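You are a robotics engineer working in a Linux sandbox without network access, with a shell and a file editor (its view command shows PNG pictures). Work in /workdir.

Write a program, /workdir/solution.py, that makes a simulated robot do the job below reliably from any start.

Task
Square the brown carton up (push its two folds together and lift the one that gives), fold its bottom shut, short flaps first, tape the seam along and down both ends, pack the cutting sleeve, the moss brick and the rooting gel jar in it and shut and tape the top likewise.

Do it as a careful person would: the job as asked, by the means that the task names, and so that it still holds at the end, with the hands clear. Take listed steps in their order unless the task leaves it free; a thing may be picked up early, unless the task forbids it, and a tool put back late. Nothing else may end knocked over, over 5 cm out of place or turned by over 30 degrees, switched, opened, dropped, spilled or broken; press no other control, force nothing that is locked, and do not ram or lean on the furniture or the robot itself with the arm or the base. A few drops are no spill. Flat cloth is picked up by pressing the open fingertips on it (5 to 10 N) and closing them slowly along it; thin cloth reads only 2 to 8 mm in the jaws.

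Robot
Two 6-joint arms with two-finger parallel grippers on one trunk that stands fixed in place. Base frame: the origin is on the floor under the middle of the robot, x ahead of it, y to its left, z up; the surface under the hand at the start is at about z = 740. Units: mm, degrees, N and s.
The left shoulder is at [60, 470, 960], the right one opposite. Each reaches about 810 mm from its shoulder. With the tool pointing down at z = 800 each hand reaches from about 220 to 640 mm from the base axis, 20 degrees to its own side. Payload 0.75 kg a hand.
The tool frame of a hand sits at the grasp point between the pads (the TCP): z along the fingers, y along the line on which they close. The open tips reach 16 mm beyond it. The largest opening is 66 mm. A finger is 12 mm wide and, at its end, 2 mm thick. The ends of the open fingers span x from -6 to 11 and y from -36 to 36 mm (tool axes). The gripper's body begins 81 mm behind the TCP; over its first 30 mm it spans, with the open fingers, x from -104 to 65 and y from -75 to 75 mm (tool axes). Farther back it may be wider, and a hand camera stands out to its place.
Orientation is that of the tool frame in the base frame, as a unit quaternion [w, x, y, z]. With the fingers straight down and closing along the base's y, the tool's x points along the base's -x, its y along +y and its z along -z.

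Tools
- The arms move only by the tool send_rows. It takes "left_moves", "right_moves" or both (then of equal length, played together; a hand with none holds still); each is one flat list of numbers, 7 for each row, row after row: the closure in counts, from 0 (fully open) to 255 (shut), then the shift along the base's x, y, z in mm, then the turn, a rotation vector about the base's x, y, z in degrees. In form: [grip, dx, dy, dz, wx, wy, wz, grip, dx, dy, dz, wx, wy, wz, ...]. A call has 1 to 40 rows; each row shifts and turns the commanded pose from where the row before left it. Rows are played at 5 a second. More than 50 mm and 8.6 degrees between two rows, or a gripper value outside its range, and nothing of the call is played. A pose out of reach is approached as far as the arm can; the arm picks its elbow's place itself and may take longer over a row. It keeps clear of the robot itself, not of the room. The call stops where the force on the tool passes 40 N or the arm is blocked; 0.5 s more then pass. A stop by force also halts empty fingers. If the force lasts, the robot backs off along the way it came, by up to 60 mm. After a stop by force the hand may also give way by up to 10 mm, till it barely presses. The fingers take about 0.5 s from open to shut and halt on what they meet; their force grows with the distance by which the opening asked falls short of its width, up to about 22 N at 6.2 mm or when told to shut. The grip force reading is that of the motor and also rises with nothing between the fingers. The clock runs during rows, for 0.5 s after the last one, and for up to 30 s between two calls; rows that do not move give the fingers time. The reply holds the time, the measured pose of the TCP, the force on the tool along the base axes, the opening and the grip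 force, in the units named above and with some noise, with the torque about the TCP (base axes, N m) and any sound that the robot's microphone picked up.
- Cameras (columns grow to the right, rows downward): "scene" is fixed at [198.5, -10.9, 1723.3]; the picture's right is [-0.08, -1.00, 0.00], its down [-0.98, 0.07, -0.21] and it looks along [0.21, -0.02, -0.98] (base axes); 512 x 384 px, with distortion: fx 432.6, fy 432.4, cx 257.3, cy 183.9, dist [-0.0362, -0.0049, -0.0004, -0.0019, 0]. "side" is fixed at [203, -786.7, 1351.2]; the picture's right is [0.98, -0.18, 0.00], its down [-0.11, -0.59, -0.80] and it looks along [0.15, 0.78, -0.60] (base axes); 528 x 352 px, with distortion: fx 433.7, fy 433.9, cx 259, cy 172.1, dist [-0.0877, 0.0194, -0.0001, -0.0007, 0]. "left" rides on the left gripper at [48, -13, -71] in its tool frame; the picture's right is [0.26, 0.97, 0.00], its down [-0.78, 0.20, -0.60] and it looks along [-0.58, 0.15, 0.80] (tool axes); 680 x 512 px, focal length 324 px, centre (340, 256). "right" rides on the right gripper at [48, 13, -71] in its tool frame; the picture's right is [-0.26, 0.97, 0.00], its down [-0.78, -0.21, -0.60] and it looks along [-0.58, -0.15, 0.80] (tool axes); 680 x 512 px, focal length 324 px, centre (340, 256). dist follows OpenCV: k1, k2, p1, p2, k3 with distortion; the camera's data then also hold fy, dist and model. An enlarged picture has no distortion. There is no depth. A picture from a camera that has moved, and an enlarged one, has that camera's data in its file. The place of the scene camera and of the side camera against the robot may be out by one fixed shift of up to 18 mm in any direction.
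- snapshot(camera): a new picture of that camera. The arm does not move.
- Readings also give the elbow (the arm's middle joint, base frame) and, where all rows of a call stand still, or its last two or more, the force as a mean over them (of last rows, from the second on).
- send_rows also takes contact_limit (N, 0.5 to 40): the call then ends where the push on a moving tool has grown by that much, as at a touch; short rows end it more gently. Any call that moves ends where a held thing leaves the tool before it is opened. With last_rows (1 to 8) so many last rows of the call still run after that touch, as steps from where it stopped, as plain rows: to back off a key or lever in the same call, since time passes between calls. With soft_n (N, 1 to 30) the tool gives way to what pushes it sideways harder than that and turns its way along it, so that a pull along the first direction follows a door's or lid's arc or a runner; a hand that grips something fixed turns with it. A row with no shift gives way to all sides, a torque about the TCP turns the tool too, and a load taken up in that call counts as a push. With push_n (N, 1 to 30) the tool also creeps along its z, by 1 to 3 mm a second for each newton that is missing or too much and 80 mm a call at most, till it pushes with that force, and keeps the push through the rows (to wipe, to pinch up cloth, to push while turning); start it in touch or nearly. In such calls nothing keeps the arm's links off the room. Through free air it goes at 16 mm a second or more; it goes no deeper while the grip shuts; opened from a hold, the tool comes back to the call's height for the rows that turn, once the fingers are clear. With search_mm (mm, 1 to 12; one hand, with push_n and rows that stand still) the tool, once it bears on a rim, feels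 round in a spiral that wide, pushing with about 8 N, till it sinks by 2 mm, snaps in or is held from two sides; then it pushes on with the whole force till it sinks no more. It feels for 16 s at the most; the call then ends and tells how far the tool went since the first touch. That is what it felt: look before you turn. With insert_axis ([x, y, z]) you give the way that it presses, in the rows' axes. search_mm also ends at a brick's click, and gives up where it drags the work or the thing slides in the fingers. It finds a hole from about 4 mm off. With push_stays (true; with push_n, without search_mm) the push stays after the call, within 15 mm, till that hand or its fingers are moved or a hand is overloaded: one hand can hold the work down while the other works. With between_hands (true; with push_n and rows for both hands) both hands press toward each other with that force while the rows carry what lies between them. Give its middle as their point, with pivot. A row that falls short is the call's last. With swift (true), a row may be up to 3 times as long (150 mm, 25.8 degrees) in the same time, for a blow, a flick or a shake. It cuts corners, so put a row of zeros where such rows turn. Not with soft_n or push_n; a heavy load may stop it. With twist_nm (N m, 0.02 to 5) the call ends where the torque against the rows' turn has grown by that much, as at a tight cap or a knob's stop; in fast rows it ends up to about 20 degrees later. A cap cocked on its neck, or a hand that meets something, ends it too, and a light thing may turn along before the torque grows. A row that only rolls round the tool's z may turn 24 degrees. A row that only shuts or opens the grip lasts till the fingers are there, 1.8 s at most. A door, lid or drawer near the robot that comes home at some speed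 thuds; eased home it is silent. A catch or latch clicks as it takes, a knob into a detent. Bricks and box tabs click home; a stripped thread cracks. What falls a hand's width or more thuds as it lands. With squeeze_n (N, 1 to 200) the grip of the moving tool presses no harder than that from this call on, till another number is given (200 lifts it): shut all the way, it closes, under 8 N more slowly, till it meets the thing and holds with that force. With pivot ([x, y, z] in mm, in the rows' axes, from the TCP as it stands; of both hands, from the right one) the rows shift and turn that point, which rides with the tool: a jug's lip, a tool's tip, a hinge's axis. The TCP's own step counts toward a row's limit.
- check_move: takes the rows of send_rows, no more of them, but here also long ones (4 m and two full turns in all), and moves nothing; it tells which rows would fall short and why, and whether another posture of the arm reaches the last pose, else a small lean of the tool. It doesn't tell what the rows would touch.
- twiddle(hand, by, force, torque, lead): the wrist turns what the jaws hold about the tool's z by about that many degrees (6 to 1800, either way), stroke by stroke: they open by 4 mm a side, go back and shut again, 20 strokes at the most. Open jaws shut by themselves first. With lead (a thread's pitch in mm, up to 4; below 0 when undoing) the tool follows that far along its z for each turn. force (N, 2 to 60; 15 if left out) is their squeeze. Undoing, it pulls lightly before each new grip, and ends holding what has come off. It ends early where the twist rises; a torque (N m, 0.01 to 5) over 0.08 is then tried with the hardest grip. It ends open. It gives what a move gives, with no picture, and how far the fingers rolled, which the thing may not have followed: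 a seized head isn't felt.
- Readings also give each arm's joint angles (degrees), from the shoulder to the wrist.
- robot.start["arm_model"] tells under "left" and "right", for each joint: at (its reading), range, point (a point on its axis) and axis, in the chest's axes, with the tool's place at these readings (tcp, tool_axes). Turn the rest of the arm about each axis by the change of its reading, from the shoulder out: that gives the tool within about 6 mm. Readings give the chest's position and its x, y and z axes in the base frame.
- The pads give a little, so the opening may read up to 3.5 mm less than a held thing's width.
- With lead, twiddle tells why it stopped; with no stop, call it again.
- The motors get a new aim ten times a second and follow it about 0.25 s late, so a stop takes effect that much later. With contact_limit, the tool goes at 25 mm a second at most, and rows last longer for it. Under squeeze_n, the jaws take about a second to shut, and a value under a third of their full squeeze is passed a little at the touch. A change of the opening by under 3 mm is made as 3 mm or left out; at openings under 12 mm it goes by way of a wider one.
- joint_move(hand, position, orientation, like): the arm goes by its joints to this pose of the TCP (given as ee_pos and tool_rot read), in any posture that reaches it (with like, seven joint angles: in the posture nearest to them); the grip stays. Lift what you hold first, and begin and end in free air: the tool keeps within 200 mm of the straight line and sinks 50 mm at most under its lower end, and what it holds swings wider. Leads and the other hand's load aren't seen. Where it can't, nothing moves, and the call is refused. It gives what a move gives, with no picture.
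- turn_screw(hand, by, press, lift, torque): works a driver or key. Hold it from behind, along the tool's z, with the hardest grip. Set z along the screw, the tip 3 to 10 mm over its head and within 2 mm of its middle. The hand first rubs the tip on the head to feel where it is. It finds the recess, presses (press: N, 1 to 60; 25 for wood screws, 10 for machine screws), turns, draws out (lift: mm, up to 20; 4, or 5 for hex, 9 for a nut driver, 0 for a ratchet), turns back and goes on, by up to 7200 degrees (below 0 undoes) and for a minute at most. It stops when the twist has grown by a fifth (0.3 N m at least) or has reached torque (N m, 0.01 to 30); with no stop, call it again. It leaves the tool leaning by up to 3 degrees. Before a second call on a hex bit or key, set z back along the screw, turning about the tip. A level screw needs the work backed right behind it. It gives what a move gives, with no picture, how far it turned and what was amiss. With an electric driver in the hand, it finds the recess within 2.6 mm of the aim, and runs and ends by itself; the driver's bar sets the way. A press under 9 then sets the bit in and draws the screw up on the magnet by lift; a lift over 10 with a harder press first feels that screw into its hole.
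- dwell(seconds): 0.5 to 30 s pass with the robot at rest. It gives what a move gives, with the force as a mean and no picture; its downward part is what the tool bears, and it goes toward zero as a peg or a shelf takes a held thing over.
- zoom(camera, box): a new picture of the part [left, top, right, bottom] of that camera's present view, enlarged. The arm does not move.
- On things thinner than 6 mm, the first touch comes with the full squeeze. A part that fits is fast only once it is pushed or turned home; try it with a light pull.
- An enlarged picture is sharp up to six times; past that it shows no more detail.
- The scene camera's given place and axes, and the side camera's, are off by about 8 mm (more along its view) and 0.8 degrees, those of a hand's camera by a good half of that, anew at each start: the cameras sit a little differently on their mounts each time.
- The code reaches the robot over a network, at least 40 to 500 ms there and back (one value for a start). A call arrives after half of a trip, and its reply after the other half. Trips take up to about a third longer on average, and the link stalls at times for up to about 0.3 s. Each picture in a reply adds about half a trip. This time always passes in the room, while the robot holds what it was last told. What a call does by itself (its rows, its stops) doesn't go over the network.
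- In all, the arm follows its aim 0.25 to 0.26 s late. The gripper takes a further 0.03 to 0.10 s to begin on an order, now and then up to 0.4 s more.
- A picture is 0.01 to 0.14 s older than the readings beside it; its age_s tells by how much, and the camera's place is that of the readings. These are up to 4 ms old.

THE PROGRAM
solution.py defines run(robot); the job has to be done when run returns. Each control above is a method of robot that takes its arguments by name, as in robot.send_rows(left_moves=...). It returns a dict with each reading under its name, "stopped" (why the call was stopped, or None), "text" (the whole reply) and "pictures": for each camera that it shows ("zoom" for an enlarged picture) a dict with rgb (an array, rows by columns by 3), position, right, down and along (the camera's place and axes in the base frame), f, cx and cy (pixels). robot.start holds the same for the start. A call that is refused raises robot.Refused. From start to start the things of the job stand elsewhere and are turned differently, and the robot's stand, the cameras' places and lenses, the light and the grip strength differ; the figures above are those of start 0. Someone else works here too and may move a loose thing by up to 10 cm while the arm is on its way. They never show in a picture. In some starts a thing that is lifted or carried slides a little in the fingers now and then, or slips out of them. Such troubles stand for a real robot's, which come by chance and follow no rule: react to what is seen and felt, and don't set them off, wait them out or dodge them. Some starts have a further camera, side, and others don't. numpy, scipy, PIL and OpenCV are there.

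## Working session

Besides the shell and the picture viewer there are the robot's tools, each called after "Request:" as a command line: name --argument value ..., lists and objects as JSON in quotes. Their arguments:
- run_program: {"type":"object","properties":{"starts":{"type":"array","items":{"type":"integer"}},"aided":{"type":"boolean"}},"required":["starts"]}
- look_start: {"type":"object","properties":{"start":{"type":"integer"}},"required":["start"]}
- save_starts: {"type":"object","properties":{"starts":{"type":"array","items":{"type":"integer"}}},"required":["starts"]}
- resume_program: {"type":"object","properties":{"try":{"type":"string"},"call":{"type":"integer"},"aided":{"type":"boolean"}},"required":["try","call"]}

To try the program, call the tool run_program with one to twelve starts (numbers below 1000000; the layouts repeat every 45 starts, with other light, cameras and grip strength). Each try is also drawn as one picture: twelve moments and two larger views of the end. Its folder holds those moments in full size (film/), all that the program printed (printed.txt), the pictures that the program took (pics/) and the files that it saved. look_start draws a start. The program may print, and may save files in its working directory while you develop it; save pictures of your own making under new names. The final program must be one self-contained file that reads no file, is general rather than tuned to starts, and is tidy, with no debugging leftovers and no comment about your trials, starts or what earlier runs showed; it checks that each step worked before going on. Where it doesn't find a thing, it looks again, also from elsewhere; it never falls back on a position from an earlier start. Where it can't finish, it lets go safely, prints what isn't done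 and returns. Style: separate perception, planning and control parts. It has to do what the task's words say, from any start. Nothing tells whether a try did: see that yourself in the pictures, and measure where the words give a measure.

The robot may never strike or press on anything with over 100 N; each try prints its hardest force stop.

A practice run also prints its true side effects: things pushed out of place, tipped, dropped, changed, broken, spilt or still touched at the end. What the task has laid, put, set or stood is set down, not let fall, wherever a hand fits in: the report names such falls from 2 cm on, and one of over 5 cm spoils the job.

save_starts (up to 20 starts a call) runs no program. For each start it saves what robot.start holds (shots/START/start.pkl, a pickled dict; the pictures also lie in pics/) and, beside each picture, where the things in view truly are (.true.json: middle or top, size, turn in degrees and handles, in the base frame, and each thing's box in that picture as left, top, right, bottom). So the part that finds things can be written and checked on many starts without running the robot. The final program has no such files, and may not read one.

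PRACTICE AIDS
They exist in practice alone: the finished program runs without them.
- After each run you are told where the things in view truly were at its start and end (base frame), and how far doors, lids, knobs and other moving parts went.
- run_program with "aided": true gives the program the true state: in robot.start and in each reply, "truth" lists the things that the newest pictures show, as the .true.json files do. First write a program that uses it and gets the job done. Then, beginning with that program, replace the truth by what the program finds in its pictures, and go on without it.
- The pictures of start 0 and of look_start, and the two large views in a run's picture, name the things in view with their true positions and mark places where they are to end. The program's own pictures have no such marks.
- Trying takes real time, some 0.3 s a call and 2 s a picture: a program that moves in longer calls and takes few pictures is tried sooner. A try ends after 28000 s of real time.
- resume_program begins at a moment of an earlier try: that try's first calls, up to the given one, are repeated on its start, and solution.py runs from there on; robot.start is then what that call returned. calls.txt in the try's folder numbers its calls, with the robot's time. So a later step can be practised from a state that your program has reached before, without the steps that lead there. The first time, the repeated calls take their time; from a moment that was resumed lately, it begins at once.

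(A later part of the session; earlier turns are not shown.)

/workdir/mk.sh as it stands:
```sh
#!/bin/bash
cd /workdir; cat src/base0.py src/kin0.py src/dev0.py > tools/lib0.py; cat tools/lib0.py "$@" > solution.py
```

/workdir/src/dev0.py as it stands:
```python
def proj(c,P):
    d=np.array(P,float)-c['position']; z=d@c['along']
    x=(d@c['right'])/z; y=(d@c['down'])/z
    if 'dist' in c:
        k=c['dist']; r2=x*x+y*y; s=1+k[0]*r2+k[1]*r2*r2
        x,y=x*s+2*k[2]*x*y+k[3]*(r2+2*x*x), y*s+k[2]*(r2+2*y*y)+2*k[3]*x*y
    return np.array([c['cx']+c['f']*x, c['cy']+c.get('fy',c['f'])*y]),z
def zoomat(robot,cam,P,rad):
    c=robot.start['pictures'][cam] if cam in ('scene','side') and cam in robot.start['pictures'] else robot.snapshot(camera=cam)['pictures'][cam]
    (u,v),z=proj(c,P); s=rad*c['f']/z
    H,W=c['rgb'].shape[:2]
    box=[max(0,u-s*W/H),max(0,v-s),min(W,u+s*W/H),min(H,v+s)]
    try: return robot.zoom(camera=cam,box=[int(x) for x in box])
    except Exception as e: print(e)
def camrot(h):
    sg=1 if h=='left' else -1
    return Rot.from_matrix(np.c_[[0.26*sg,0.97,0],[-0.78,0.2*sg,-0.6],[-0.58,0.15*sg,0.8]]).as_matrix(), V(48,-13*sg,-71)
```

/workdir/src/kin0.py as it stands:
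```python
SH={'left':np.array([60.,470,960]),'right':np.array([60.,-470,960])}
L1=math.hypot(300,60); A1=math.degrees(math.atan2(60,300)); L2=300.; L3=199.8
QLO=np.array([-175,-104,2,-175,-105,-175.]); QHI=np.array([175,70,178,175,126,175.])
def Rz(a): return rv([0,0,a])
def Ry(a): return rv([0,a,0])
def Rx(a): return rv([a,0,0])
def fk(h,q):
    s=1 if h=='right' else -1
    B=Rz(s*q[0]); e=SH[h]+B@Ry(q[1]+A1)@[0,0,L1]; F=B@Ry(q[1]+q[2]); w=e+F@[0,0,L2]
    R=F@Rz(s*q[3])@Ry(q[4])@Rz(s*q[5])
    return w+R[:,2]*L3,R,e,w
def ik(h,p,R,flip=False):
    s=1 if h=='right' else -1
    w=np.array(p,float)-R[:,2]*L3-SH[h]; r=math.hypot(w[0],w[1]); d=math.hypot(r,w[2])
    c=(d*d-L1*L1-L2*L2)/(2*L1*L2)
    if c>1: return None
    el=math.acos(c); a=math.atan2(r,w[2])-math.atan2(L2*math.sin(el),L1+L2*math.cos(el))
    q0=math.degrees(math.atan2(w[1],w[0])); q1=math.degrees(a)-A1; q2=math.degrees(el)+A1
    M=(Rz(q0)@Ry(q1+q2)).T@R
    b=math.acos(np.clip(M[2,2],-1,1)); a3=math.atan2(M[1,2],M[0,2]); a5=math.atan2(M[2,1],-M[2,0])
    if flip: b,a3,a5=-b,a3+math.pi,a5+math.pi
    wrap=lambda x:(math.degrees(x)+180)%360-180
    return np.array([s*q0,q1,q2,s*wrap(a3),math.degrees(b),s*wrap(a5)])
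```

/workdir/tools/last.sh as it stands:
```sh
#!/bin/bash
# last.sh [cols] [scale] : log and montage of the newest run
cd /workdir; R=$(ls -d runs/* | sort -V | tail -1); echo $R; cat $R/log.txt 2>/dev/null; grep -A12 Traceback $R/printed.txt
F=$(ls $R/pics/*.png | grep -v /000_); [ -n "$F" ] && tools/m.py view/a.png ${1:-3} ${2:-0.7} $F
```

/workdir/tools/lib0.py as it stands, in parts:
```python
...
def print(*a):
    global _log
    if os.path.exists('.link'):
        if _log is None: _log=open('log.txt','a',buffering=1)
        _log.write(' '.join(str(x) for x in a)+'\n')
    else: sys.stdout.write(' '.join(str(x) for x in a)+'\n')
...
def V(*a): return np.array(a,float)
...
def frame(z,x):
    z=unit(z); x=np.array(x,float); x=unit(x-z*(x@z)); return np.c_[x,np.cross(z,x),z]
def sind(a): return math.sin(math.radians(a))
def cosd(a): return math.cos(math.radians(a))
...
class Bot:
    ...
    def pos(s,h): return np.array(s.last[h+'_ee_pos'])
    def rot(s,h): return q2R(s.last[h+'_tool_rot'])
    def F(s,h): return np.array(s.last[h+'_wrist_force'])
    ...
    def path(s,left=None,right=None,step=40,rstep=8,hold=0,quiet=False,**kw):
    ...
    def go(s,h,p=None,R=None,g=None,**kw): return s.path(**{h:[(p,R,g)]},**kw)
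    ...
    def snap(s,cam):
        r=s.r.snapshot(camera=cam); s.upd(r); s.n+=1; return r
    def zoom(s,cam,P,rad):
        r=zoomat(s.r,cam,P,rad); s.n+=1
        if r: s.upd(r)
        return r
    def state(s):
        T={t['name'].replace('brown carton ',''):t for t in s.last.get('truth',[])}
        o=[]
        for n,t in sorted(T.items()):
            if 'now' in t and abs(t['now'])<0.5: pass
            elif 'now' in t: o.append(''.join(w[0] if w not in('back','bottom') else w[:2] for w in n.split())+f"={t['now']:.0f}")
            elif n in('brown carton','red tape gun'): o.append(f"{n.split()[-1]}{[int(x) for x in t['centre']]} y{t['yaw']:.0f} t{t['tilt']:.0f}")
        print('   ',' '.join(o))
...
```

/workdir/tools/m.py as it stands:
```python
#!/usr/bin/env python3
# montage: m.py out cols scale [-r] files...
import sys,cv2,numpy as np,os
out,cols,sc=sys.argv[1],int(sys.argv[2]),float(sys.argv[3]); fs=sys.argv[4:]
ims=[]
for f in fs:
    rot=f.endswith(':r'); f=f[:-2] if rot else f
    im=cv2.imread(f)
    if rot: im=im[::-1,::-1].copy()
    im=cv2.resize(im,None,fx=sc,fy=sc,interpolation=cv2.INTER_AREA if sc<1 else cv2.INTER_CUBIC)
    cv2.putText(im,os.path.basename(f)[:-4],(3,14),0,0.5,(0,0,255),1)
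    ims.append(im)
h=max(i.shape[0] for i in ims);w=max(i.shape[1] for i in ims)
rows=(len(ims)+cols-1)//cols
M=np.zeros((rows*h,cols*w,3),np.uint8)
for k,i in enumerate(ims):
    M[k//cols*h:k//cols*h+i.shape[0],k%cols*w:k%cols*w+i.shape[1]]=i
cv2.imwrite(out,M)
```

```bash
cd /workdir; tools/last.sh 3 0.7 | cut -c1-150
```

```text
runs/013_start43
    baw=178 carton[430, -145, 742] y-90 t0 lw=2 gun[470, -560, 769] y0 t0
[1] l cmd [430.  -48.1 928.4] err [-4.1  3.9 -0.2] rot [0.4 0.2 0.2] F [-10.   12.   -1.7] w 66.0
[1] r cmd [ 430.  -391.9  928.4] err [-1.2  1.2  7.6] rot [ 0.1 -0.7 -0.1] F [-1.6  0.8  1.6] w 66.0
[2] l cmd [430.  -48.1 783.4] err [-1.5  1.8  6.2] rot [-0.3 -0.4  0.3] F [ 1.9 -2.3  2.5] w 66.0
[2] r cmd [ 430.  -391.9  783.4] err [0.  0.6 9.8] rot [ 0.7 -0.5 -0.2] F [2.1 0.8 3.2] w 66.0
[3] l cmd [430.  -48.1 748.4] err [-2.2  2.1 19.3] rot [-0.3 -0.1  0.5] F [ 5.3 -6.9 -0.7] w 66.0
STOPPED stopped in row 7 (left hand): the force on the tool changed by as much as was asked; the commanded pose now lies on the row's line, as far alo
left [427.7 -23.  739.1]
[4] r cmd [ 430.  -391.9  748.4] err [ 1.7  1.  21.2] rot [ 1.1 -1.2 -0.6] F [ 1.1 -0.9  2.4] w 65.3
STOPPED stopped in row 9 (right hand): the force on the tool changed by as much as was asked; the commanded pose now lies on the row's line, as far al
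right [ 432.  -413.5  740.7]
tips [430.4 -32.3 742.1] [ 430.1 -408.3  750.8]
tips [432.  -32.8 741.4] [ 432.2 -406.9  751.1] [-10.1  15.2   2.8] [-4.2 -3.5 -1.5]
    baw=178 carton[431, -145, 742] y-90 t0 lw=2 gun[470, -560, 769] y0 t0
tips [433.7 -32.2 741.4] [ 434.6 -406.   751. ] [-13.7  19.9   5.4] [ 0.6 -9.  -1.3]
    baw=178 carton[432, -144, 742] y-90 t0 lw=2 gun[470, -560, 769] y0 t0
tips [434.4 -31.5 741.4] [ 436.  -405.3  750.7] [-9.5 19.8  5.4] [  7.1 -15.    2. ]
    baw=178 carton[433, -144, 742] y-90 t0 lw=2 gun[470, -560, 769] y0 t0
tips [436.7 -30.4 741.9] [ 434.7 -403.9  750. ] [-11.9  26.4   5.1] [  5.5 -19.7   4.2]
    baw=178 carton[434, -143, 742] y-91 t0 lw=2 gun[470, -560, 769] y0 t0
tips [437.5 -29.3 741.7] [ 434.  -402.7  750.7] [-1.3 18.2  6.2] [  8. -24.   5.]
    baw=178 carton[434, -142, 742] y-91 t0 lw=2 gun[470, -560, 769] y0 t0
tips [438.  -28.7 741.5] [ 433.7 -402.3  750.8] [ 4.4 14.6  8.9] [  7.6 -28.6   7.1]
    baw=178 carton[435, -141, 742] y-91 t0 lw=2 gun[470, -560, 769] y0 t0
tips [420.5 -30.5 747.3] [ 419.3 -405.5  750.4]
tips [423.3 -33.8 747.6] [ 418.2 -400.1  750.8] [-9.9 11.7  1.9] [-3.1  0.3 -3.7]
    baw=178 carton[423, -138, 742] y-91 t0 lw=2 gun[470, -560, 769] y0 t0
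tips [425.4 -36.1 746.5] [ 421.4 -395.8  752.7] [-10.5  14.4   4.8] [-2.8 -4.4 -1.9]
    baw=178 carton[424, -135, 742] y-91 t0 lw=2 gun[470, -560, 769] y0 t0
tips [426.  -38.2 746.3] [ 422.4 -386.8  753.5] [-8.5 12.4  7.9] [-2.9 -0.1 -2. ]
    baw=178 carton[424, -135, 742] y-91 t0 lw=2 gun[470, -560, 769] y0 t0
tips [425.8 -40.4 746.1] [ 423.1 -379.2  754.1] [-6.7 13.1  9. ] [-4.3 -0.6 -0.7]
    baw=178 carton[424, -137, 742] y-91 t0 lw=2 gun[470, -560, 769] y0 t0
tips [425.3 -44.5 746.1] [ 424.1 -371.9  754.2] [-7.2 12.8 11.9] [-4.6 -1.2  0.7]
    baw=178 carton[423, -141, 742] y-91 t0 lw=2 gun[470, -560, 769] y0 t0
tips [424.9 -47.7 746.3] [ 424.6 -365.1  754.1] [-6.4 14.4 14.9] [-3.9 -0.8  1.5]
    baw=178 carton[423, -145, 742] y-91 t0 lw=2 gun[470, -560, 769] y0 t0
tips [414.5 -29.1 745.2] [ 417.6 -404.   746.8]
tips [415.3 -29.7 745.5] [ 417.6 -397.8  746.8] [-16.4   7.9  22.8] [-1.  -0.9  1.1]
    baw=178 carton[415, -128, 742] y-90 t0 lw=2 gun[470, -560, 769] y0 t0
tips [420.3 -31.3 745.2] [ 417.4 -391.1  746.7] [-17.1  12.9  26.6] [-1.2 -1.7  2.1]
    baw=178 carton[420, -129, 742] y-90 t0 lw=2 gun[470, -560, 769] y0 t0
tips [422.4 -31.7 745.5] [ 418.4 -391.   746.3] [-19.1  17.3  28.6] [-4.4 -7.4  3.4]
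    baw=178 carton[422, -129, 742] y-90 t0 lw=2 gun[470, -560, 769] y0 t0
[49] l cmd [422.2 -38.7 721. ] err [  0.  -14.4  55. ] rot [-3.9 -1.2  1. ] F [-3.6  4.2  4.6] w 65.4
[49] r cmd [ 417.4 -353.2  774.2] err [  1.8 -15.2   0.5] rot [-0.  -0.9 -1.4] F [0.6 0.1 0.9] w 66.0
STOPPED stopped in row 2 (left hand): the force on the tool passed its limit at 40 N (the readings are from after the stop); the commanded pose is now
tips [422.4 -31.9 746.1] [ 419.1 -391.6  746.3] [-3.6  4.2  4.6] [0.6 0.1 0.9]
    baw=178 carton[422, -129, 742] y-90 t0 lw=2 gun[470, -560, 769] y0 t0
tips [422.9 -32.4 746.2] [ 419.4 -391.1  746.2] [-6.2  9.4  5. ] [-1.9 -7.5  2.8]
    baw=178 carton[422, -129, 742] y-90 t0 lw=2 gun[470, -560, 769] y0 t0
tips [422.7 -34.2 747.3] [ 418.8 -383.1  745.8] [-3.8  9.5  7.4] [ 2.3 -6.3  0.2]
    baw=178 carton[423, -121, 742] y-90 t0 lw=2 gun[470, -560, 769] y0 t0
```

```bash
cd /workdir; cat > exp/e3.py <<'E'
def run(robot):
    b=Bot(robot); b.state()
    RL=frame([0,-sind(25),-cosd(25)],[-1,0,0]); RR=frame([0,sind(25),-cosd(25)],[-1,0,0])
    R={'left':RL,'right':RR}; T={'left':V(0,33,16),'right':V(0,-33,16)}
    def pr(h,tip): return V(*tip)-R[h]@T[h]
    def tip(h): return b.pos(h)+b.rot(h)@T[h]
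    b.path(left=[(pr('left',[430,-25,900]),RL,0)],right=[(pr('right',[430,-415,900]),RR,0)],quiet=True)
    b.path(left=[(pr('left',[430,-25,755]),RL,0)],right=[(pr('right',[430,-415,755]),RR,0)],quiet=True)
    z0={'left':739.1,'right':740.7}
    b.snap('scene')
    for zl,zr in ((3,8.5),(1,8.5),(3,6)):
        c=b.truth['brown carton']['centre']
        goal={'left':V(c[0],c[1]+118,z0['left']+zl),'right':V(c[0],c[1]-268,z0['right']+zr)}
        b.path(**{h:[(pr(h,goal[h]+[0,0,25]),)] for h in H},quiet=True)
        b.path(**{h:[(pr(h,goal[h]+[0,0,2]),)] for h in H},quiet=True,step=10)
        for i in range(4):
            b.path(**{h:[(b.p[h]+(goal[h]-tip(h))*[0.7,0.7,0.8 if tip(h)[2]>goal[h][2] else 0],)] for h in H},quiet=True)
        print('tips',tip('left'),tip('right'))
        b.path(left=[(b.p['left']+[0,-10,0],)],right=[(b.p['right']+[0,20,0],)],step=4,quiet=True)
        print('touch',tip('left'),tip('right'),b.F('left'),b.F('right'))
        b.zoom('left',tip('left'),15); b.zoom('right',tip('right'),15); b.snap('scene')
        b.go('right',b.p['right']+[0,2,45],step=8,quiet=True)
        for i in range(5):
            print('tips',tip('left'),tip('right'),b.F('left'),b.F('right')); b.state()
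            if b.truth['left wall']['now']>4: return
            b.path(left=[(b.p['left']+[0,-2,0],)],right=[(b.p['right']+[0,6,0],)],step=4,quiet=True)
        b.state()
        b.path(left=[(b.p['left']+[0,10,0],)],right=[(b.p['right']+[0,-30,0],)],step=10,quiet=True)
        b.go('right',b.p['right']+[0,-2,-45],step=8,quiet=True)
        b.path(left=[(b.p['left']+[0,15,0],)],right=[(b.p['right']+[0,-25,0],)],step=10,quiet=True)
E
./mk.sh exp/e3.py
```

```text
(no output)
```

Request:
run_program --starts '[43]' --aided true

```text
start 43: the program ran to its end; ended at 14 s after 17 calls; force stops 0; side effects: swap carton is still touched; swap carton right is still touched; swap carton back is still touched; picture: runs/014_start43/film.png
truly, at the start (base frame, mm): brown carton middle [430.0, -145.0, 742.0], turned -90.0 degrees; cutting sleeve middle [560.0, 120.0, 759.0], turned -90.0 degrees; brown carton inside top [385.0, -145.0, 818.0], turned -90.0 degrees; moss brick middle [460.0, 120.0, 756.0], turned -90.0 degrees; rooting gel jar middle [360.0, 120.0, 760.0], turned -90.0 degrees; brown carton front bottom flap middle [341.0, -145.0, 742.0], turned to 0.0 degrees (shut 90.0, open 0.0); brown carton left bottom flap middle [345.0, -110.0, 748.0], turned to 0.0 degrees (shut 90.0, open 0.0); brown carton back bottom flap middle [341.0, -295.0, 751.0], turned to 0.0 degrees (shut 90.0, open 0.0); brown carton left wall middle [430.0, -110.0, 748.0], turned to 2.0 degrees (shut 90.0, open 0.0); brown carton back wall middle [430.0, -295.0, 751.0], turned to 178.0 degrees (shut 90.0, open 0.0); brown carton front top flap middle [519.0, -145.0, 742.0], turned to 0.0 degrees (shut 90.0, open 0.0); brown carton left top flap middle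 [515.0, -110.0, 748.0], turned to 0.0 degrees (shut 90.0, open 0.0); brown carton back top flap middle [519.0, -295.0, 751.0], turned to 0.0 degrees (shut 90.0, open 0.0); red tape gun middle [470.0, -560.0, 769.0], turned 0.0 degrees
truly, at the end (base frame, mm): brown carton middle [430.0, -142.0, 744.0], turned -92.0 degrees; cutting sleeve middle [560.0, 120.0, 759.0], turned -90.0 degrees; brown carton inside top [385.0, -139.0, 821.0], turned -92.0 degrees; moss brick middle [460.0, 120.0, 756.0], turned -90.0 degrees; rooting gel jar middle [360.0, 120.0, 760.0], turned -90.0 degrees; brown carton left wall middle [431.0, -105.0, 760.0], turned to 9.9 degrees (shut 90.0, open 0.0); brown carton right wall middle [423.0, -326.0, 762.0], turned to 9.9 degrees (shut 90.0, open 0.0); brown carton back wall middle [424.0, -289.0, 778.0], turned to 170.1 degrees (shut 90.0, open 0.0); brown carton left top flap middle [516.0, -109.0, 760.0], turned to 0.0 degrees (shut 90.0, open 0.0); brown carton left bottom flap middle [346.0, -102.0, 760.0], turned to 0.0 degrees (shut 90.0, open 0.0); brown carton right top flap middle [508.0, -329.0, 762.0], turned to -0.0 degrees (shut 90.0, open 0.0); brown carton right bottom flap middle [338.0, -323.0, 762.0], turned to -0.0 degrees (shut 90.0, open 0.0); brown carton front top flap middle [518.0, -146.0, 744.0], turned to 0.0 degrees (shut 90.0, open 0.0); brown carton back top flap middle [513.0, -292.0, 778.0], turned to 0.0 degrees (shut 90.0, open 0.0); brown carton back bottom flap middle [335.0, -286.0, 778.0], turned to 0.0 degrees (shut 90.0, open 0.0); brown carton front bottom flap middle [341.0, -139.0, 744.0], turned to 0.0 degrees (shut 90.0, open 0.0)
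truly, parts that move: brown carton front bottom flap turns from 90 (shut) to 0 (open) degrees: 0 at the start, 0 to 0 on the way, 0 at the end; brown carton left bottom flap turns from 90 (shut) to 0 (open) degrees: 0 at the start, 0 to 0 on the way, 0 at the end; brown carton back bottom flap turns from 90 (shut) to 0 (open) degrees: 0 at the start, 0 to 0 on the way, 0 at the end; brown carton left wall turns from 90 (shut) to 0 (open) degrees: 2 at the start, 2 to 9.9 on the way, 9.9 at the end; brown carton back wall turns from 90 (shut) to 0 (open) degrees: 178 at the start, 170.1 to 178 on the way, 170.1 at the end; brown carton front top flap turns from 90 (shut) to 0 (open) degrees: 0 at the start, 0 to 0 on the way, 0 at the end; brown carton left top flap turns from 90 (shut) to 0 (open) degrees: 0 at the start, 0 to 0 on the way, 0 at the end; brown carton back top flap turns from 90 (shut) to 0 (open) degrees: 0 at the start, 0 to 0 on the way, 0 at the end
```

```bash
cd /workdir; tools/last.sh 3 0.7 | cut -c1-150; R=$(ls -d runs/* | sort -V | tail -1); tools/m.py view/a.png 4 0.5 $R/pics/*zoom.png
```

```text
runs/014_start43
    baw=178 carton[430, -145, 742] y-90 t0 lw=2 gun[470, -560, 769] y0 t0
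tips [430.2 -27.3 741.1] [ 429.6 -412.7  748. ]
touch [433.7 -30.  739. ] [ 430.9 -404.   747.2] [-13.9  21.4   5.7] [-0.5 -9.3  2.8]
tips [434.5 -29.5 739.2] [ 422.  -401.6  776.5] [-11.2  18.4   5.1] [-1.4 -9.  -6. ]
    baw=178 carton[430, -142, 750] y-92 t4 lw=2 gun[470, -560, 769] y0 t0
tips [434.6 -29.5 739.1] [ 421.9 -400.3  777.2] [-15.3  25.1   6.5] [  0.5 -13.1  -4.8]
    baw=171 carton[430, -142, 745] y-92 t2 lw=9 gun[470, -560, 769] y0 t0
```

```bash
cd /workdir; cat > exp/e4.py <<'E'
def run(robot):
    b=Bot(robot); b.state()
    RL=frame([0,-sind(35),-cosd(35)],[0,1,0]); RR=frame([0,sind(25),-cosd(25)],[-1,0,0])
    R={'left':RL,'right':RR}; T={'left':V(-6,0,16),'right':V(0,-33,16)}
    def pr(h,tip,RR=None): return V(*tip)-(R[h] if RR is None else RR)@T[h]
    def tip(h): return b.pos(h)+b.rot(h)@T[h]
    def th(): return b.truth['left wall']['now']
    b.path(left=[(pr('left',[430,-25,900]),RL,100)],right=[(pr('right',[430,-413,900]),RR,0)],quiet=True)
    b.path(left=[(pr('left',[430,-28,760]),RL)],right=[(pr('right',[430,-413,760]),RR,0)],quiet=True)
    b.go('left',b.p['left']+[0,0,-35],step=4,contact_limit=5,quiet=True)
    b.snap('scene')
    goal=V(430,-413,747.5)
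    for i in range(3): b.go('right',b.p['right']+(goal-tip('right'))*0.8,quiet=True)
    print('tips',tip('left'),tip('right'))
    b.path(left=[(b.p['left']+[0,-8,0],)],right=[(b.p['right']+[0,20,0],)],step=4,quiet=True)
    print('touch',tip('left'),tip('right'),b.F('left'),b.F('right'))
    b.go('right',b.p['right']+[0,2,45],step=8,quiet=True)
    for i in range(6):
        print('tips',tip('left'),tip('right'),b.F('left'),b.F('right')); b.state()
        if th()>4: break
        b.path(right=[(b.p['right']+[0,6,0],)],step=4,quiet=True)
    else: return
    c=np.array(b.truth['brown carton']['centre']); B=V(c[0],c[1]-110,743.5)
    def C(a): return B+V(0,-150*cosd(a),150*sind(a))
    for a in (25,40,55,70):
        b.go('right',pr('right',C(a)+[0,0,-2]),step=10,quiet=True); print(a,tip('right')-C(a),b.F('right')); b.state()
    b.zoom('scene',[430,-150,800],200)
    RL2=frame([0,-sind(50),-cosd(50)],[0,1,0])
    b.go('left',pr('left',[430,c[1]+110+2,775],RL2),RL2,step=8)
    for a in (80,90):
        b.go('right',pr('right',C(a)+[0,0,-5]),step=10,quiet=True); print(a,tip('right')-C(a),b.F('right')); b.state()
    b.zoom('scene',[430,-150,800],200); b.snap('side')
    for a in (80,70,60,50,40):
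        b.go('right',pr('right',C(a)+[0,-8,0]),step=10,quiet=True); print(a,tip('right')-C(a),b.F('right')); b.state()
    b.go('right',b.p['right']+[0,-30,60]); b.state()
    for i in range(3): b.last=robot.dwell(seconds=10); b.state()
    b.zoom('scene',[430,-150,800],200)
E
./mk.sh exp/e4.py
```

```text
(no output)
```

Request:
run_program --starts '[43]' --aided true

```text
start 43: the program ran to its end; ended at 18 s after 15 calls; force stops 0; side effects: none; picture: runs/015_start43/film.png
truly, at the start (base frame, mm): brown carton middle [430.0, -145.0, 742.0], turned -90.0 degrees; cutting sleeve middle [560.0, 120.0, 759.0], turned -90.0 degrees; brown carton inside top [385.0, -145.0, 818.0], turned -90.0 degrees; moss brick middle [460.0, 120.0, 756.0], turned -90.0 degrees; rooting gel jar middle [360.0, 120.0, 760.0], turned -90.0 degrees; brown carton front bottom flap middle [341.0, -145.0, 742.0], turned to 0.0 degrees (shut 90.0, open 0.0); brown carton left bottom flap middle [345.0, -110.0, 748.0], turned to 0.0 degrees (shut 90.0, open 0.0); brown carton back bottom flap middle [341.0, -295.0, 751.0], turned to 0.0 degrees (shut 90.0, open 0.0); brown carton left wall middle [430.0, -110.0, 748.0], turned to 2.0 degrees (shut 90.0, open 0.0); brown carton back wall middle [430.0, -295.0, 751.0], turned to 178.0 degrees (shut 90.0, open 0.0); brown carton front top flap middle [519.0, -145.0, 742.0], turned to 0.0 degrees (shut 90.0, open 0.0); brown carton left top flap middle [515.0, -110.0, 748.0], turned to 0.0 degrees (shut 90.0, open 0.0); brown carton back top flap middle [519.0, -295.0, 751.0], turned to 0.0 degrees (shut 90.0, open 0.0); red tape gun middle [470.0, -560.0, 769.0], turned 0.0 degrees
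truly, at the end (base frame, mm): brown carton middle [432.0, -132.0, 742.0], turned -91.0 degrees; cutting sleeve middle [560.0, 120.0, 759.0], turned -90.0 degrees; brown carton inside top [387.0, -132.0, 818.0], turned -91.0 degrees; moss brick middle [460.0, 120.0, 756.0], turned -90.0 degrees; rooting gel jar middle [360.0, 120.0, 760.0], turned -90.0 degrees; brown carton back wall middle [429.0, -282.0, 751.0], turned to 178.0 degrees (shut 90.0, open 0.0); brown carton left wall middle [432.0, -97.0, 748.0], turned to 2.0 degrees (shut 90.0, open 0.0); brown carton back bottom flap middle [340.0, -281.0, 751.0], turned to 0.0 degrees (shut 90.0, open 0.0); brown carton left bottom flap middle [347.0, -96.0, 748.0], turned to 0.0 degrees (shut 90.0, open 0.0); brown carton left top flap middle [517.0, -99.0, 748.0], turned to 0.0 degrees (shut 90.0, open 0.0); brown carton back top flap middle [518.0, -284.0, 751.0], turned to 0.0 degrees (shut 90.0, open 0.0); brown carton front bottom flap middle [343.0, -131.0, 742.0], turned to 0.0 degrees (shut 90.0, open 0.0); brown carton front top flap middle [521.0, -134.0, 742.0], turned to 0.0 degrees (shut 90.0, open 0.0); red tape gun middle [470.0, -560.0, 769.0], turned 0.0 degrees; carton leaflet middle [760.0, 50.0, 873.0], turned -90.0 degrees; yellow t-shirt middle [858.0, -326.0, 772.0], its own corners (two of the hem, then the upper outer ends) [[779.0, -330.0, 741.0], [851.0, -322.0, 741.0], [907.0, -424.0, 741.0], [803.0, -249.0, 741.0]], the middle of its top edge [942.0, -348.0, 745.0], 20% lying open
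truly, parts that move: brown carton front bottom flap turns from 90 (shut) to 0 (open) degrees: 0 at the start, 0 to 0 on the way, 0 at the end; brown carton left bottom flap turns from 90 (shut) to 0 (open) degrees: 0 at the start, 0 to 0 on the way, 0 at the end; brown carton back bottom flap turns from 90 (shut) to 0 (open) degrees: 0 at the start, 0 to 0 on the way, 0 at the end; brown carton left wall turns from 90 (shut) to 0 (open) degrees: 2 at the start, 2 to 2 on the way, 2 at the end; brown carton back wall turns from 90 (shut) to 0 (open) degrees: 178 at the start, 178 to 178 on the way, 178 at the end; brown carton front top flap turns from 90 (shut) to 0 (open) degrees: 0 at the start, 0 to 0 on the way, 0 at the end; brown carton left top flap turns from 90 (shut) to 0 (open) degrees: 0 at the start, 0 to 0 on the way, 0 at the end; brown carton back top flap turns from 90 (shut) to 0 (open) degrees: 0 at the start, 0 to 0 on the way, 0 at the end
```

```bash
cd /workdir; tools/last.sh 3 0.7 | cut -c1-150
```

```text
runs/015_start43
    baw=178 carton[430, -145, 742] y-90 t0 lw=2 gun[470, -560, 769] y0 t0
[3] l cmd [430.  -13.9 734.7] err [-1.7  4.4 23.4] rot [ 0.3  1.4 -0.8] F [ 2.1 -2.5 -1.9] w 40.0
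STOPPED stopped in row 5 (left hand): the force on the tool changed by as much as was asked; the commanded pose now lies on the row's line, as far alo
tips [426.8 -23.  747.8] [ 429.9 -413.1  747.9]
touch [428.1 -31.2 756.5] [ 429.9 -395.5  746.5] [-7.4  8.3  1.9] [0.9 0.1 2.5]
tips [427.7 -32.  757.5] [ 420.6 -393.1  775.8] [-7.7  7.2  2.3] [ 0.4  0.2 -6.6]
    baw=178 carton[432, -132, 742] y-91 t0 lw=2 gun[470, -560, 769] y0 t0
tips [427.8 -32.2 757.6] [ 419.4 -387.5  776.8] [-6.   6.9  1.8] [ 1.2 -1.  -5.1]
    baw=178 carton[432, -132, 742] y-91 t0 lw=2 gun[470, -560, 769] y0 t0
tips [427.8 -32.3 757.7] [ 418.7 -381.8  777. ] [-5.5  6.5  2.6] [-0.4 -0.4 -4.6]
    baw=178 carton[432, -132, 742] y-91 t0 lw=2 gun[470, -560, 769] y0 t0
tips [427.9 -32.4 757.7] [ 419.1 -376.3  777.1] [-6.1  5.5  1.7] [-0.8 -1.3 -2.7]
    baw=178 carton[432, -132, 742] y-91 t0 lw=2 gun[470, -560, 769] y0 t0
tips [427.9 -32.5 757.8] [ 419.1 -370.2  777.8] [-4.4  5.3  3.3] [-1.  -0.3 -4.5]
    baw=178 carton[432, -132, 742] y-91 t0 lw=2 gun[470, -560, 769] y0 t0
tips [428.1 -32.6 757.6] [ 419.3 -364.3  778.2] [-4.3  4.9  2.3] [-0.3 -1.6 -4.3]
    baw=178 carton[432, -132, 742] y-91 t0 lw=2 gun[470, -560, 769] y0 t0
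```

```bash
cd /workdir; cat > exp/e4.py <<'E'
def run(robot):
    b=Bot(robot); b.state()
    RL=frame([0,-sind(25),-cosd(25)],[-1,0,0]); RR=frame([0,sind(25),-cosd(25)],[-1,0,0])
    R={'left':RL,'right':RR}; T={'left':V(0,33,16),'right':V(0,-33,16)}
    def pr(h,tip,RR=None): return V(*tip)-(R[h] if RR is None else RR)@T[h]
    def tip(h): return b.pos(h)+b.rot(h)@T[h]
    def th(): return b.truth['left wall']['now']
    b.path(left=[(pr('left',[430,-25,900]),RL,0)],right=[(pr('right',[430,-413,900]),RR,0)],quiet=True)
    b.path(left=[(pr('left',[430,-26,755]),RL)],right=[(pr('right',[430,-413,760]),RR,0)],quiet=True)
    b.go('left',b.p['left']+[0,0,-35],step=4,contact_limit=5,quiet=True)
    b.snap('scene')
    goal=V(430,-413,747.5)
    for i in range(3): b.go('right',b.p['right']+(goal-tip('right'))*0.8,quiet=True)
    print('tips',tip('left'),tip('right'))
    b.path(left=[(b.p['left']+[0,-8,-3],)],right=[(b.p['right']+[0,20,0],)],step=4,quiet=True)
    print('touch',tip('left'),tip('right'),b.F('left'),b.F('right'))
    b.go('right',b.p['right']+[0,2,45],step=8,quiet=True)
    for i in range(6):
        print('tips',tip('left'),tip('right'),b.F('left'),b.F('right')); b.state()
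        if th()>4: break
        b.path(right=[(b.p['right']+[0,6,0],)],step=4,quiet=True)
    else: return
    c=np.array(b.truth['brown carton']['centre']); B=V(c[0],c[1]-110,743.5)
    def C(a): return B+V(0,-150*cosd(a),150*sind(a))
    b.go('right',pr('right',C(20)+[0,0,-2]),step=10,quiet=True); b.state()
    p0=b.p['left']+[0,5,6]
    b.path(left=[(p0+RL@V(0,33*k/8,0),None,255*k/8) for k in range(1,9)]); T['left']=V(0,0,16); b.state()
    for a in (25,40,55,70):
        b.go('right',pr('right',C(a)+[0,0,-2]),step=10,quiet=True); print(a,tip('right')-C(a),b.F('right')); b.state()
    b.zoom('scene',[430,-150,800],200)
    RL2=frame([0,-sind(42),-cosd(42)],[-1,0,0])
    b.go('left',pr('left',[430,c[1]+110+2,770],RL2),RL2,step=8)
    for a in (80,90):
        b.go('right',pr('right',C(a)+[0,0,-5]),step=10,quiet=True); print(a,tip('right')-C(a),b.F('right')); b.state()
    b.zoom('scene',[430,-150,800],200); b.snap('side')
    for a in (80,70,60,50,40):
        b.go('right',pr('right',C(a)+[0,-8,0]),step=10,quiet=True); print(a,tip('right')-C(a),b.F('right')); b.state()
    b.go('right',b.p['right']+[0,-30,60]); b.state()
    for i in range(3): b.last=robot.dwell(seconds=10); b.state()
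    b.zoom('scene',[430,-150,800],200)
E
./mk.sh exp/e4.py
```

```text
(no output)
```

Request:
run_program --starts '[43]' --aided true

```text
start 43: the program ran to its end; ended at 69 s after 35 calls; force stops 0; side effects: none; picture: runs/016_start43/film.png
truly, at the start (base frame, mm): brown carton middle [430.0, -145.0, 742.0], turned -90.0 degrees; cutting sleeve middle [560.0, 120.0, 759.0], turned -90.0 degrees; brown carton inside top [385.0, -145.0, 818.0], turned -90.0 degrees; moss brick middle [460.0, 120.0, 756.0], turned -90.0 degrees; rooting gel jar middle [360.0, 120.0, 760.0], turned -90.0 degrees; brown carton front bottom flap middle [341.0, -145.0, 742.0], turned to 0.0 degrees (shut 90.0, open 0.0); brown carton left bottom flap middle [345.0, -110.0, 748.0], turned to 0.0 degrees (shut 90.0, open 0.0); brown carton back bottom flap middle [341.0, -295.0, 751.0], turned to 0.0 degrees (shut 90.0, open 0.0); brown carton left wall middle [430.0, -110.0, 748.0], turned to 2.0 degrees (shut 90.0, open 0.0); brown carton back wall middle [430.0, -295.0, 751.0], turned to 178.0 degrees (shut 90.0, open 0.0); brown carton front top flap middle [519.0, -145.0, 742.0], turned to 0.0 degrees (shut 90.0, open 0.0); brown carton left top flap middle [515.0, -110.0, 748.0], turned to 0.0 degrees (shut 90.0, open 0.0); brown carton back top flap middle [519.0, -295.0, 751.0], turned to 0.0 degrees (shut 90.0, open 0.0); red tape gun middle [470.0, -560.0, 769.0], turned 0.0 degrees
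truly, at the end (base frame, mm): brown carton middle [444.0, -124.0, 742.0], turned -88.0 degrees; cutting sleeve middle [560.0, 120.0, 759.0], turned -90.0 degrees; brown carton inside top [400.0, -125.0, 818.0], turned -88.0 degrees; moss brick middle [460.0, 120.0, 756.0], turned -90.0 degrees; rooting gel jar middle [360.0, 120.0, 760.0], turned -90.0 degrees; brown carton left wall middle [443.0, -89.0, 748.0], turned to 2.0 degrees (shut 90.0, open 0.0); brown carton left top flap middle [528.0, -87.0, 748.0], turned to 0.1 degrees (shut 90.0, open 0.0); brown carton left bottom flap middle [359.0, -91.0, 748.0], turned to 0.2 degrees (shut 90.0, open 0.0); brown carton front top flap middle [533.0, -122.0, 742.0], turned to 0.2 degrees (shut 90.0, open 0.0); brown carton front bottom flap middle [356.0, -126.0, 742.0], turned to 0.1 degrees (shut 90.0, open 0.0); brown carton back wall middle [448.0, -274.0, 751.0], turned to 178.0 degrees (shut 90.0, open 0.0); brown carton back bottom flap middle [360.0, -276.0, 751.0], turned to 0.5 degrees (shut 90.0, open 0.0); brown carton back top flap middle [537.0, -272.0, 751.0], turned to 0.4 degrees (shut 90.0, open 0.0); red tape gun middle [470.0, -560.0, 769.0], turned 0.0 degrees; carton leaflet middle [760.0, 50.0, 873.0], turned -90.0 degrees
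truly, parts that move: brown carton front bottom flap turns from 90 (shut) to 0 (open) degrees: 0 at the start, 0 to 0.1 on the way, 0.1 at the end; brown carton left bottom flap turns from 90 (shut) to 0 (open) degrees: 0 at the start, 0 to 0.2 on the way, 0.2 at the end; brown carton back bottom flap turns from 90 (shut) to 0 (open) degrees: 0 at the start, 0 to 0.5 on the way, 0.5 at the end; brown carton left wall turns from 90 (shut) to 0 (open) degrees: 2 at the start, 2 to 13.6 on the way, 2 at the end; brown carton back wall turns from 90 (shut) to 0 (open) degrees: 178 at the start, 166.4 to 178 on the way, 178 at the end; brown carton front top flap turns from 90 (shut) to 0 (open) degrees: 0 at the start, 0 to 0.2 on the way, 0.2 at the end; brown carton left top flap turns from 90 (shut) to 0 (open) degrees: 0 at the start, 0 to 0.1 on the way, 0.1 at the end; brown carton back top flap turns from 90 (shut) to 0 (open) degrees: 0 at the start, 0 to 0.4 on the way, 0.4 at the end
```

```bash
cd /workdir; tools/last.sh 4 0.7 | cut -c1-150 | sed 's/gun\[.*//'
```

```text
runs/016_start43
    baw=178 carton[430, -145, 742] y-90 t0 lw=2 
[3] l cmd [430.  -49.1 748.4] err [-2.4  2.3 19.1] rot [-0.4  0.1  0.4] F [ 4.8 -6.2  1.7] w 65.8
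STOPPED stopped in row 7 (left hand): the force on the tool changed by as much as was asked; the commanded pose now lies on the row's line, as far alo
tips [426.8 -22.5 738.9] [ 430.4 -412.8  747.8]
touch [429.5 -26.  741.4] [ 430.9 -400.3  746.1] [-10.3  16.6   3. ] [ 0.9 -4.7  3.9]
tips [429.9 -25.7 741.2] [ 421.5 -398.1  775.8] [-10.3  15.2   3.2] [ 1.3 -5.7 -6.8]
    baw=178 carton[428, -138, 751] y-92 t5 lw=2 
tips [430.2 -25.4 741.2] [ 421.3 -397.2  776. ] [-8.8 14.1  5.1] [  1.3 -10.3  -4.8]
    baw=178 carton[429, -138, 751] y-92 t5 lw=2 
tips [431.1 -23.9 741.4] [ 421.9 -395.9  776.2] [-9.4 16.3  6.9] [  1.1 -14.2  -3.8]
    baw=178 carton[429, -137, 751] y-92 t5 lw=2 
tips [432.  -22.5 741.1] [ 423.  -394.2  776.1] [-6.9 17.5  7.9] [ -1.  -17.1  -4.1]
    baw=178 carton[430, -135, 751] y-92 t5 lw=2 
tips [434.3 -20.  741.1] [ 423.  -389.9  776.1] [-7.7 19.   8.7] [ -0.9 -17.1  -2.4]
    baw=166 carton[432, -133, 742] y-92 t0 lw=14 
    baw=168 carton[433, -132, 747] y-92 t3 lw=12 
[15] l cmd [430.  -22.2 756.6] err [1.1 6.5 2.1] rot [0.  0.2 0.8] F [ 9.3 -6.4  2.8] w 0.0
    baw=178 carton[433, -134, 754] y-91 t7 lw=2 
25 [ -3.8 -11.5  -5.9] [-1.6 -9.  -5.1]
    baw=178 carton[433, -133, 758] y-91 t8 lw=2 
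40 [  2.  -22.3  -4.6] [ -1.6 -18.1  -1. ]
    baw=178 carton[436, -129, 768] y-91 t14 lw=2 
55 [  8.5 -37.3  -3. ] [ -0.8 -27.2   2.6]
    baw=178 carton[441, -122, 776] y-90 t18 lw=2 
[19] r cmd [ 432.  -271.2  910.9] err [ 23.3 -64.   -1.7] rot [-2.2 -0.7 -6.2] F [-0.3  0.7 -0.5] w 66.0
STOPPED stopped in row 4 (right hand): the arm was blocked (hand on something outside); the commanded pose is now the measured one
70 [ 21.1 -65.   -2.8] [-0.3  0.7 -0.5]
    baw=178 carton[446, -118, 781] y-89 t21 lw=2 
[21] l cmd [430.  -10.3 781.9] err [  5.1  15.9 -11.2] rot [1.8 1.5 1. ] F [ 8.6 -7.  -5.2] w 0.0
80 [-5.8 -3.8 -9. ] [-4.1 -1.9 -1.4]
    babof=0 baw=178 carton[444, -124, 742] y-88 t0 lw=2 
90 [-4.9 -3.4 -3.6] [-8.1 -3.4  0.2]
    babof=0 baw=178 carton[444, -124, 742] y-88 t0 lw=2 
80 [-1.8 -8.4 -9. ] [ 8.9  3.9 -1.7]
    babof=0 baw=178 carton[444, -124, 742] y-88 t0 lw=2 
70 [-3.3 -7.6 -8.1] [ 8.1  2.7 -1.1]
    babof=0 baw=178 carton[444, -124, 742] y-88 t0 lw=2 
60 [-3.5 -8.1 -7.2] [ 8.8  2.8 -2.3]
    babof=0 baw=178 carton[444, -124, 742] y-88 t0 lw=2 
50 [-2.4 -7.3 -1.3] [ 5.9  1.3 -1. ]
    babof=0 baw=178 carton[444, -124, 742] y-88 t0 lw=2 
40 [-0.5 -7.6  7.2] [ 1.3 -0.6  3.6]
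    babof=0 baw=178 carton[444, -124, 742] y-88 t0 lw=2 
[31] r cmd [ 432.  -372.8  928.4] err [ -3.6   1.4 -11.7] rot [ 0.3  1.6 -0. ] F [ 0.4  0.4 -5.7] w 66.0
    babof=0 baw=178 carton[444, -124, 742] y-88 t0 lw=2 
    babof=0 baw=178 carton[444, -124, 742] y-88 t0 lw=2 
    babof=0 baw=178 carton[444, -124, 742] y-88 t0 lw=2 
    babof=0 baw=178 carton[444, -124, 742] y-88 t0 lw=2 
```

```bash
cd /workdir; cat > exp/e4.py <<'E'
def run(robot):
    b=Bot(robot); b.state()
    RL=frame([0,-sind(34),-cosd(34)],[-1,0,0]); RR=frame([0,sind(25),-cosd(25)],[-1,0,0])
    R={'left':RL,'right':RR}; T={'left':V(0,0,16),'right':V(0,-33,16)}
    def pr(h,tip,RR=None): return V(*tip)-(R[h] if RR is None else RR)@T[h]
    def tip(h): return b.pos(h)+b.rot(h)@T[h]
    def th(): return b.truth['left wall']['now']
    b.path(left=[(pr('left',[430,-25,900]),RL,255)],right=[(pr('right',[430,-413,900]),RR,0)],quiet=True)
    b.path(left=[(pr('left',[430,-26,755]),RL)],right=[(pr('right',[430,-413,760]),RR,0)],quiet=True)
    b.go('left',b.p['left']+[0,0,-35],step=4,contact_limit=5,quiet=True)
    b.snap('scene')
    goal=V(430,-413,747.5)
    for i in range(3): b.go('right',b.p['right']+(goal-tip('right'))*0.8,quiet=True)
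    print('tips',tip('left'),tip('right'))
    b.path(left=[(b.p['left']+[0,-8,-5],)],right=[(b.p['right']+[0,20,0],)],step=4,quiet=True)
    print('touch',tip('left'),tip('right'),b.F('left'),b.F('right'))
    b.go('right',b.p['right']+[0,2,35],step=8,quiet=True)
    for i in range(6):
        print('tips',tip('left'),tip('right'),b.F('left'),b.F('right')); b.state()
        if th()>4: break
        b.path(right=[(b.p['right']+[0,6,0],)],step=4,quiet=True)
    else: return
    c=np.array(b.truth['brown carton']['centre']); B=V(c[0],c[1]-110,743.5)
    def C(a): return B+V(0,-150*cosd(a),150*sind(a))
    for a,pre in ((20,28),(30,22),(40,15),(55,10),(70,6)):
        b.go('right',pr('right',C(a)+[0,pre-4,6]),step=10,quiet=True); print(a,tip('right')-C(a),b.F('right')); b.state()
    b.zoom('scene',[430,-150,800],200)
    RL2=frame([0,-sind(42),-cosd(42)],[-1,0,0])
    b.go('left',pr('left',[430,c[1]+110,770],RL2),RL2,step=8)
    for a in (80,90):
        b.go('right',pr('right',C(a)+[0,0,-5]),step=10,quiet=True); print(a,tip('right')-C(a),b.F('right')); b.state()
    b.zoom('scene',[430,-150,800],200); b.snap('side')
    for a in (80,70,60,50,40):
        b.go('right',pr('right',C(a)+[0,-8,0]),step=10,quiet=True); print(a,tip('right')-C(a),b.F('right')); b.state()
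    b.go('right',b.p['right']+[0,-30,60]); b.state()
    for i in range(2): b.last=robot.dwell(seconds=10); b.state()
    b.zoom('scene',[430,-150,800],200)
E
./mk.sh exp/e4.py
```

```text
(no output)
```

Request:
run_program --starts '[43]' --aided true

```text
start 43: the program ran to its end; ended at 16 s after 15 calls; force stops 0; side effects: none; picture: runs/017_start43/film.png
truly, at the start (base frame, mm): brown carton middle [430.0, -145.0, 742.0], turned -90.0 degrees; cutting sleeve middle [560.0, 120.0, 759.0], turned -90.0 degrees; brown carton inside top [385.0, -145.0, 818.0], turned -90.0 degrees; moss brick middle [460.0, 120.0, 756.0], turned -90.0 degrees; rooting gel jar middle [360.0, 120.0, 760.0], turned -90.0 degrees; brown carton front bottom flap middle [341.0, -145.0, 742.0], turned to 0.0 degrees (shut 90.0, open 0.0); brown carton left bottom flap middle [345.0, -110.0, 748.0], turned to 0.0 degrees (shut 90.0, open 0.0); brown carton back bottom flap middle [341.0, -295.0, 751.0], turned to 0.0 degrees (shut 90.0, open 0.0); brown carton left wall middle [430.0, -110.0, 748.0], turned to 2.0 degrees (shut 90.0, open 0.0); brown carton back wall middle [430.0, -295.0, 751.0], turned to 178.0 degrees (shut 90.0, open 0.0); brown carton front top flap middle [519.0, -145.0, 742.0], turned to 0.0 degrees (shut 90.0, open 0.0); brown carton left top flap middle [515.0, -110.0, 748.0], turned to 0.0 degrees (shut 90.0, open 0.0); brown carton back top flap middle [519.0, -295.0, 751.0], turned to 0.0 degrees (shut 90.0, open 0.0); red tape gun middle [470.0, -560.0, 769.0], turned 0.0 degrees
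truly, at the end (base frame, mm): brown carton middle [432.0, -132.0, 742.0], turned -91.0 degrees; cutting sleeve middle [560.0, 120.0, 759.0], turned -90.0 degrees; brown carton inside top [387.0, -131.0, 818.0], turned -91.0 degrees; moss brick middle [460.0, 120.0, 756.0], turned -90.0 degrees; rooting gel jar middle [360.0, 120.0, 760.0], turned -90.0 degrees; brown carton back wall middle [429.0, -282.0, 751.0], turned to 178.0 degrees (shut 90.0, open 0.0); brown carton left wall middle [432.0, -97.0, 748.0], turned to 2.0 degrees (shut 90.0, open 0.0); brown carton back bottom flap middle [340.0, -280.0, 751.0], turned to 0.0 degrees (shut 90.0, open 0.0); brown carton left bottom flap middle [348.0, -95.0, 748.0], turned to 0.0 degrees (shut 90.0, open 0.0); brown carton left top flap middle [517.0, -99.0, 748.0], turned to 0.0 degrees (shut 90.0, open 0.0); brown carton back top flap middle [518.0, -284.0, 751.0], turned to 0.0 degrees (shut 90.0, open 0.0); brown carton front bottom flap middle [343.0, -130.0, 742.0], turned to 0.0 degrees (shut 90.0, open 0.0); brown carton front top flap middle [521.0, -134.0, 742.0], turned to 0.0 degrees (shut 90.0, open 0.0); red tape gun middle [470.0, -560.0, 769.0], turned 0.0 degrees; carton leaflet middle [760.0, 50.0, 873.0], turned -90.0 degrees; yellow t-shirt middle [858.0, -326.0, 772.0], its own corners (two of the hem, then the upper outer ends) [[779.0, -330.0, 741.0], [851.0, -322.0, 741.0], [907.0, -424.0, 741.0], [803.0, -249.0, 741.0]], the middle of its top edge [942.0, -348.0, 745.0], 20% lying open
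truly, parts that move: brown carton front bottom flap turns from 90 (shut) to 0 (open) degrees: 0 at the start, 0 to 0 on the way, 0 at the end; brown carton left bottom flap turns from 90 (shut) to 0 (open) degrees: 0 at the start, 0 to 0 on the way, 0 at the end; brown carton back bottom flap turns from 90 (shut) to 0 (open) degrees: 0 at the start, 0 to 0 on the way, 0 at the end; brown carton left wall turns from 90 (shut) to 0 (open) degrees: 2 at the start, 2 to 2 on the way, 2 at the end; brown carton back wall turns from 90 (shut) to 0 (open) degrees: 178 at the start, 178 to 178 on the way, 178 at the end; brown carton front top flap turns from 90 (shut) to 0 (open) degrees: 0 at the start, 0 to 0 on the way, 0 at the end; brown carton left top flap turns from 90 (shut) to 0 (open) degrees: 0 at the start, 0 to 0 on the way, 0 at the end; brown carton back top flap turns from 90 (shut) to 0 (open) degrees: 0 at the start, 0 to 0 on the way, 0 at the end
```

```bash
cd /workdir; tools/last.sh 5 0.7 | cut -c1-150 | sed 's/gun\[.*//'
```

```text
runs/017_start43
    baw=178 carton[430, -145, 742] y-90 t0 lw=2 
[3] l cmd [430.  -17.1 733.3] err [-4.3  3.2 23.5] rot [0.1 0.2 0.2] F [ 2.9 -3.6 -2.3] w 0.0
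STOPPED stopped in row 5 (left hand): the force on the tool changed by as much as was asked; the commanded pose now lies on the row's line, as far alo
tips [425.4 -22.5 743.4] [ 429.8 -413.6  747.8]
touch [427.7 -29.5 749.6] [ 429.3 -395.7  746.7] [-7.8  9.2  1.9] [-0.1 -0.6  3.3]
tips [428.4 -30.3 749.7] [ 421.8 -392.7  767.3] [-7.4  7.4  2.7] [ 3.4 -0.1 -6. ]
    baw=178 carton[432, -132, 742] y-91 t0 lw=2 
tips [428.4 -30.5 749.8] [ 420.4 -386.9  767.7] [-8.   6.1  2.1] [ 2.9  0.  -3.9]
    baw=178 carton[432, -132, 742] y-91 t0 lw=2 
tips [428.5 -30.6 749.9] [ 419.8 -381.7  767.9] [-5.6  6.5  2.1] [ 2.2 -0.1 -3.7]
    baw=178 carton[432, -132, 742] y-91 t0 lw=2 
tips [428.5 -30.8 749.9] [ 419.7 -375.5  767.9] [-5.4  6.   1.9] [ 1.7 -1.  -4.1]
    baw=178 carton[432, -132, 742] y-91 t0 lw=2 
tips [428.2 -30.9 749.9] [ 418.6 -370.   768.4] [-6.   6.5  2.9] [ 0.6 -0.1 -3.2]
    baw=178 carton[432, -132, 742] y-91 t0 lw=2 
tips [428.2 -31.  749.9] [ 418.8 -364.8  768.5] [-5.5  5.6  2.6] [-1.1 -0.5 -2.9]
    baw=178 carton[432, -132, 742] y-91 t0 lw=2 
```

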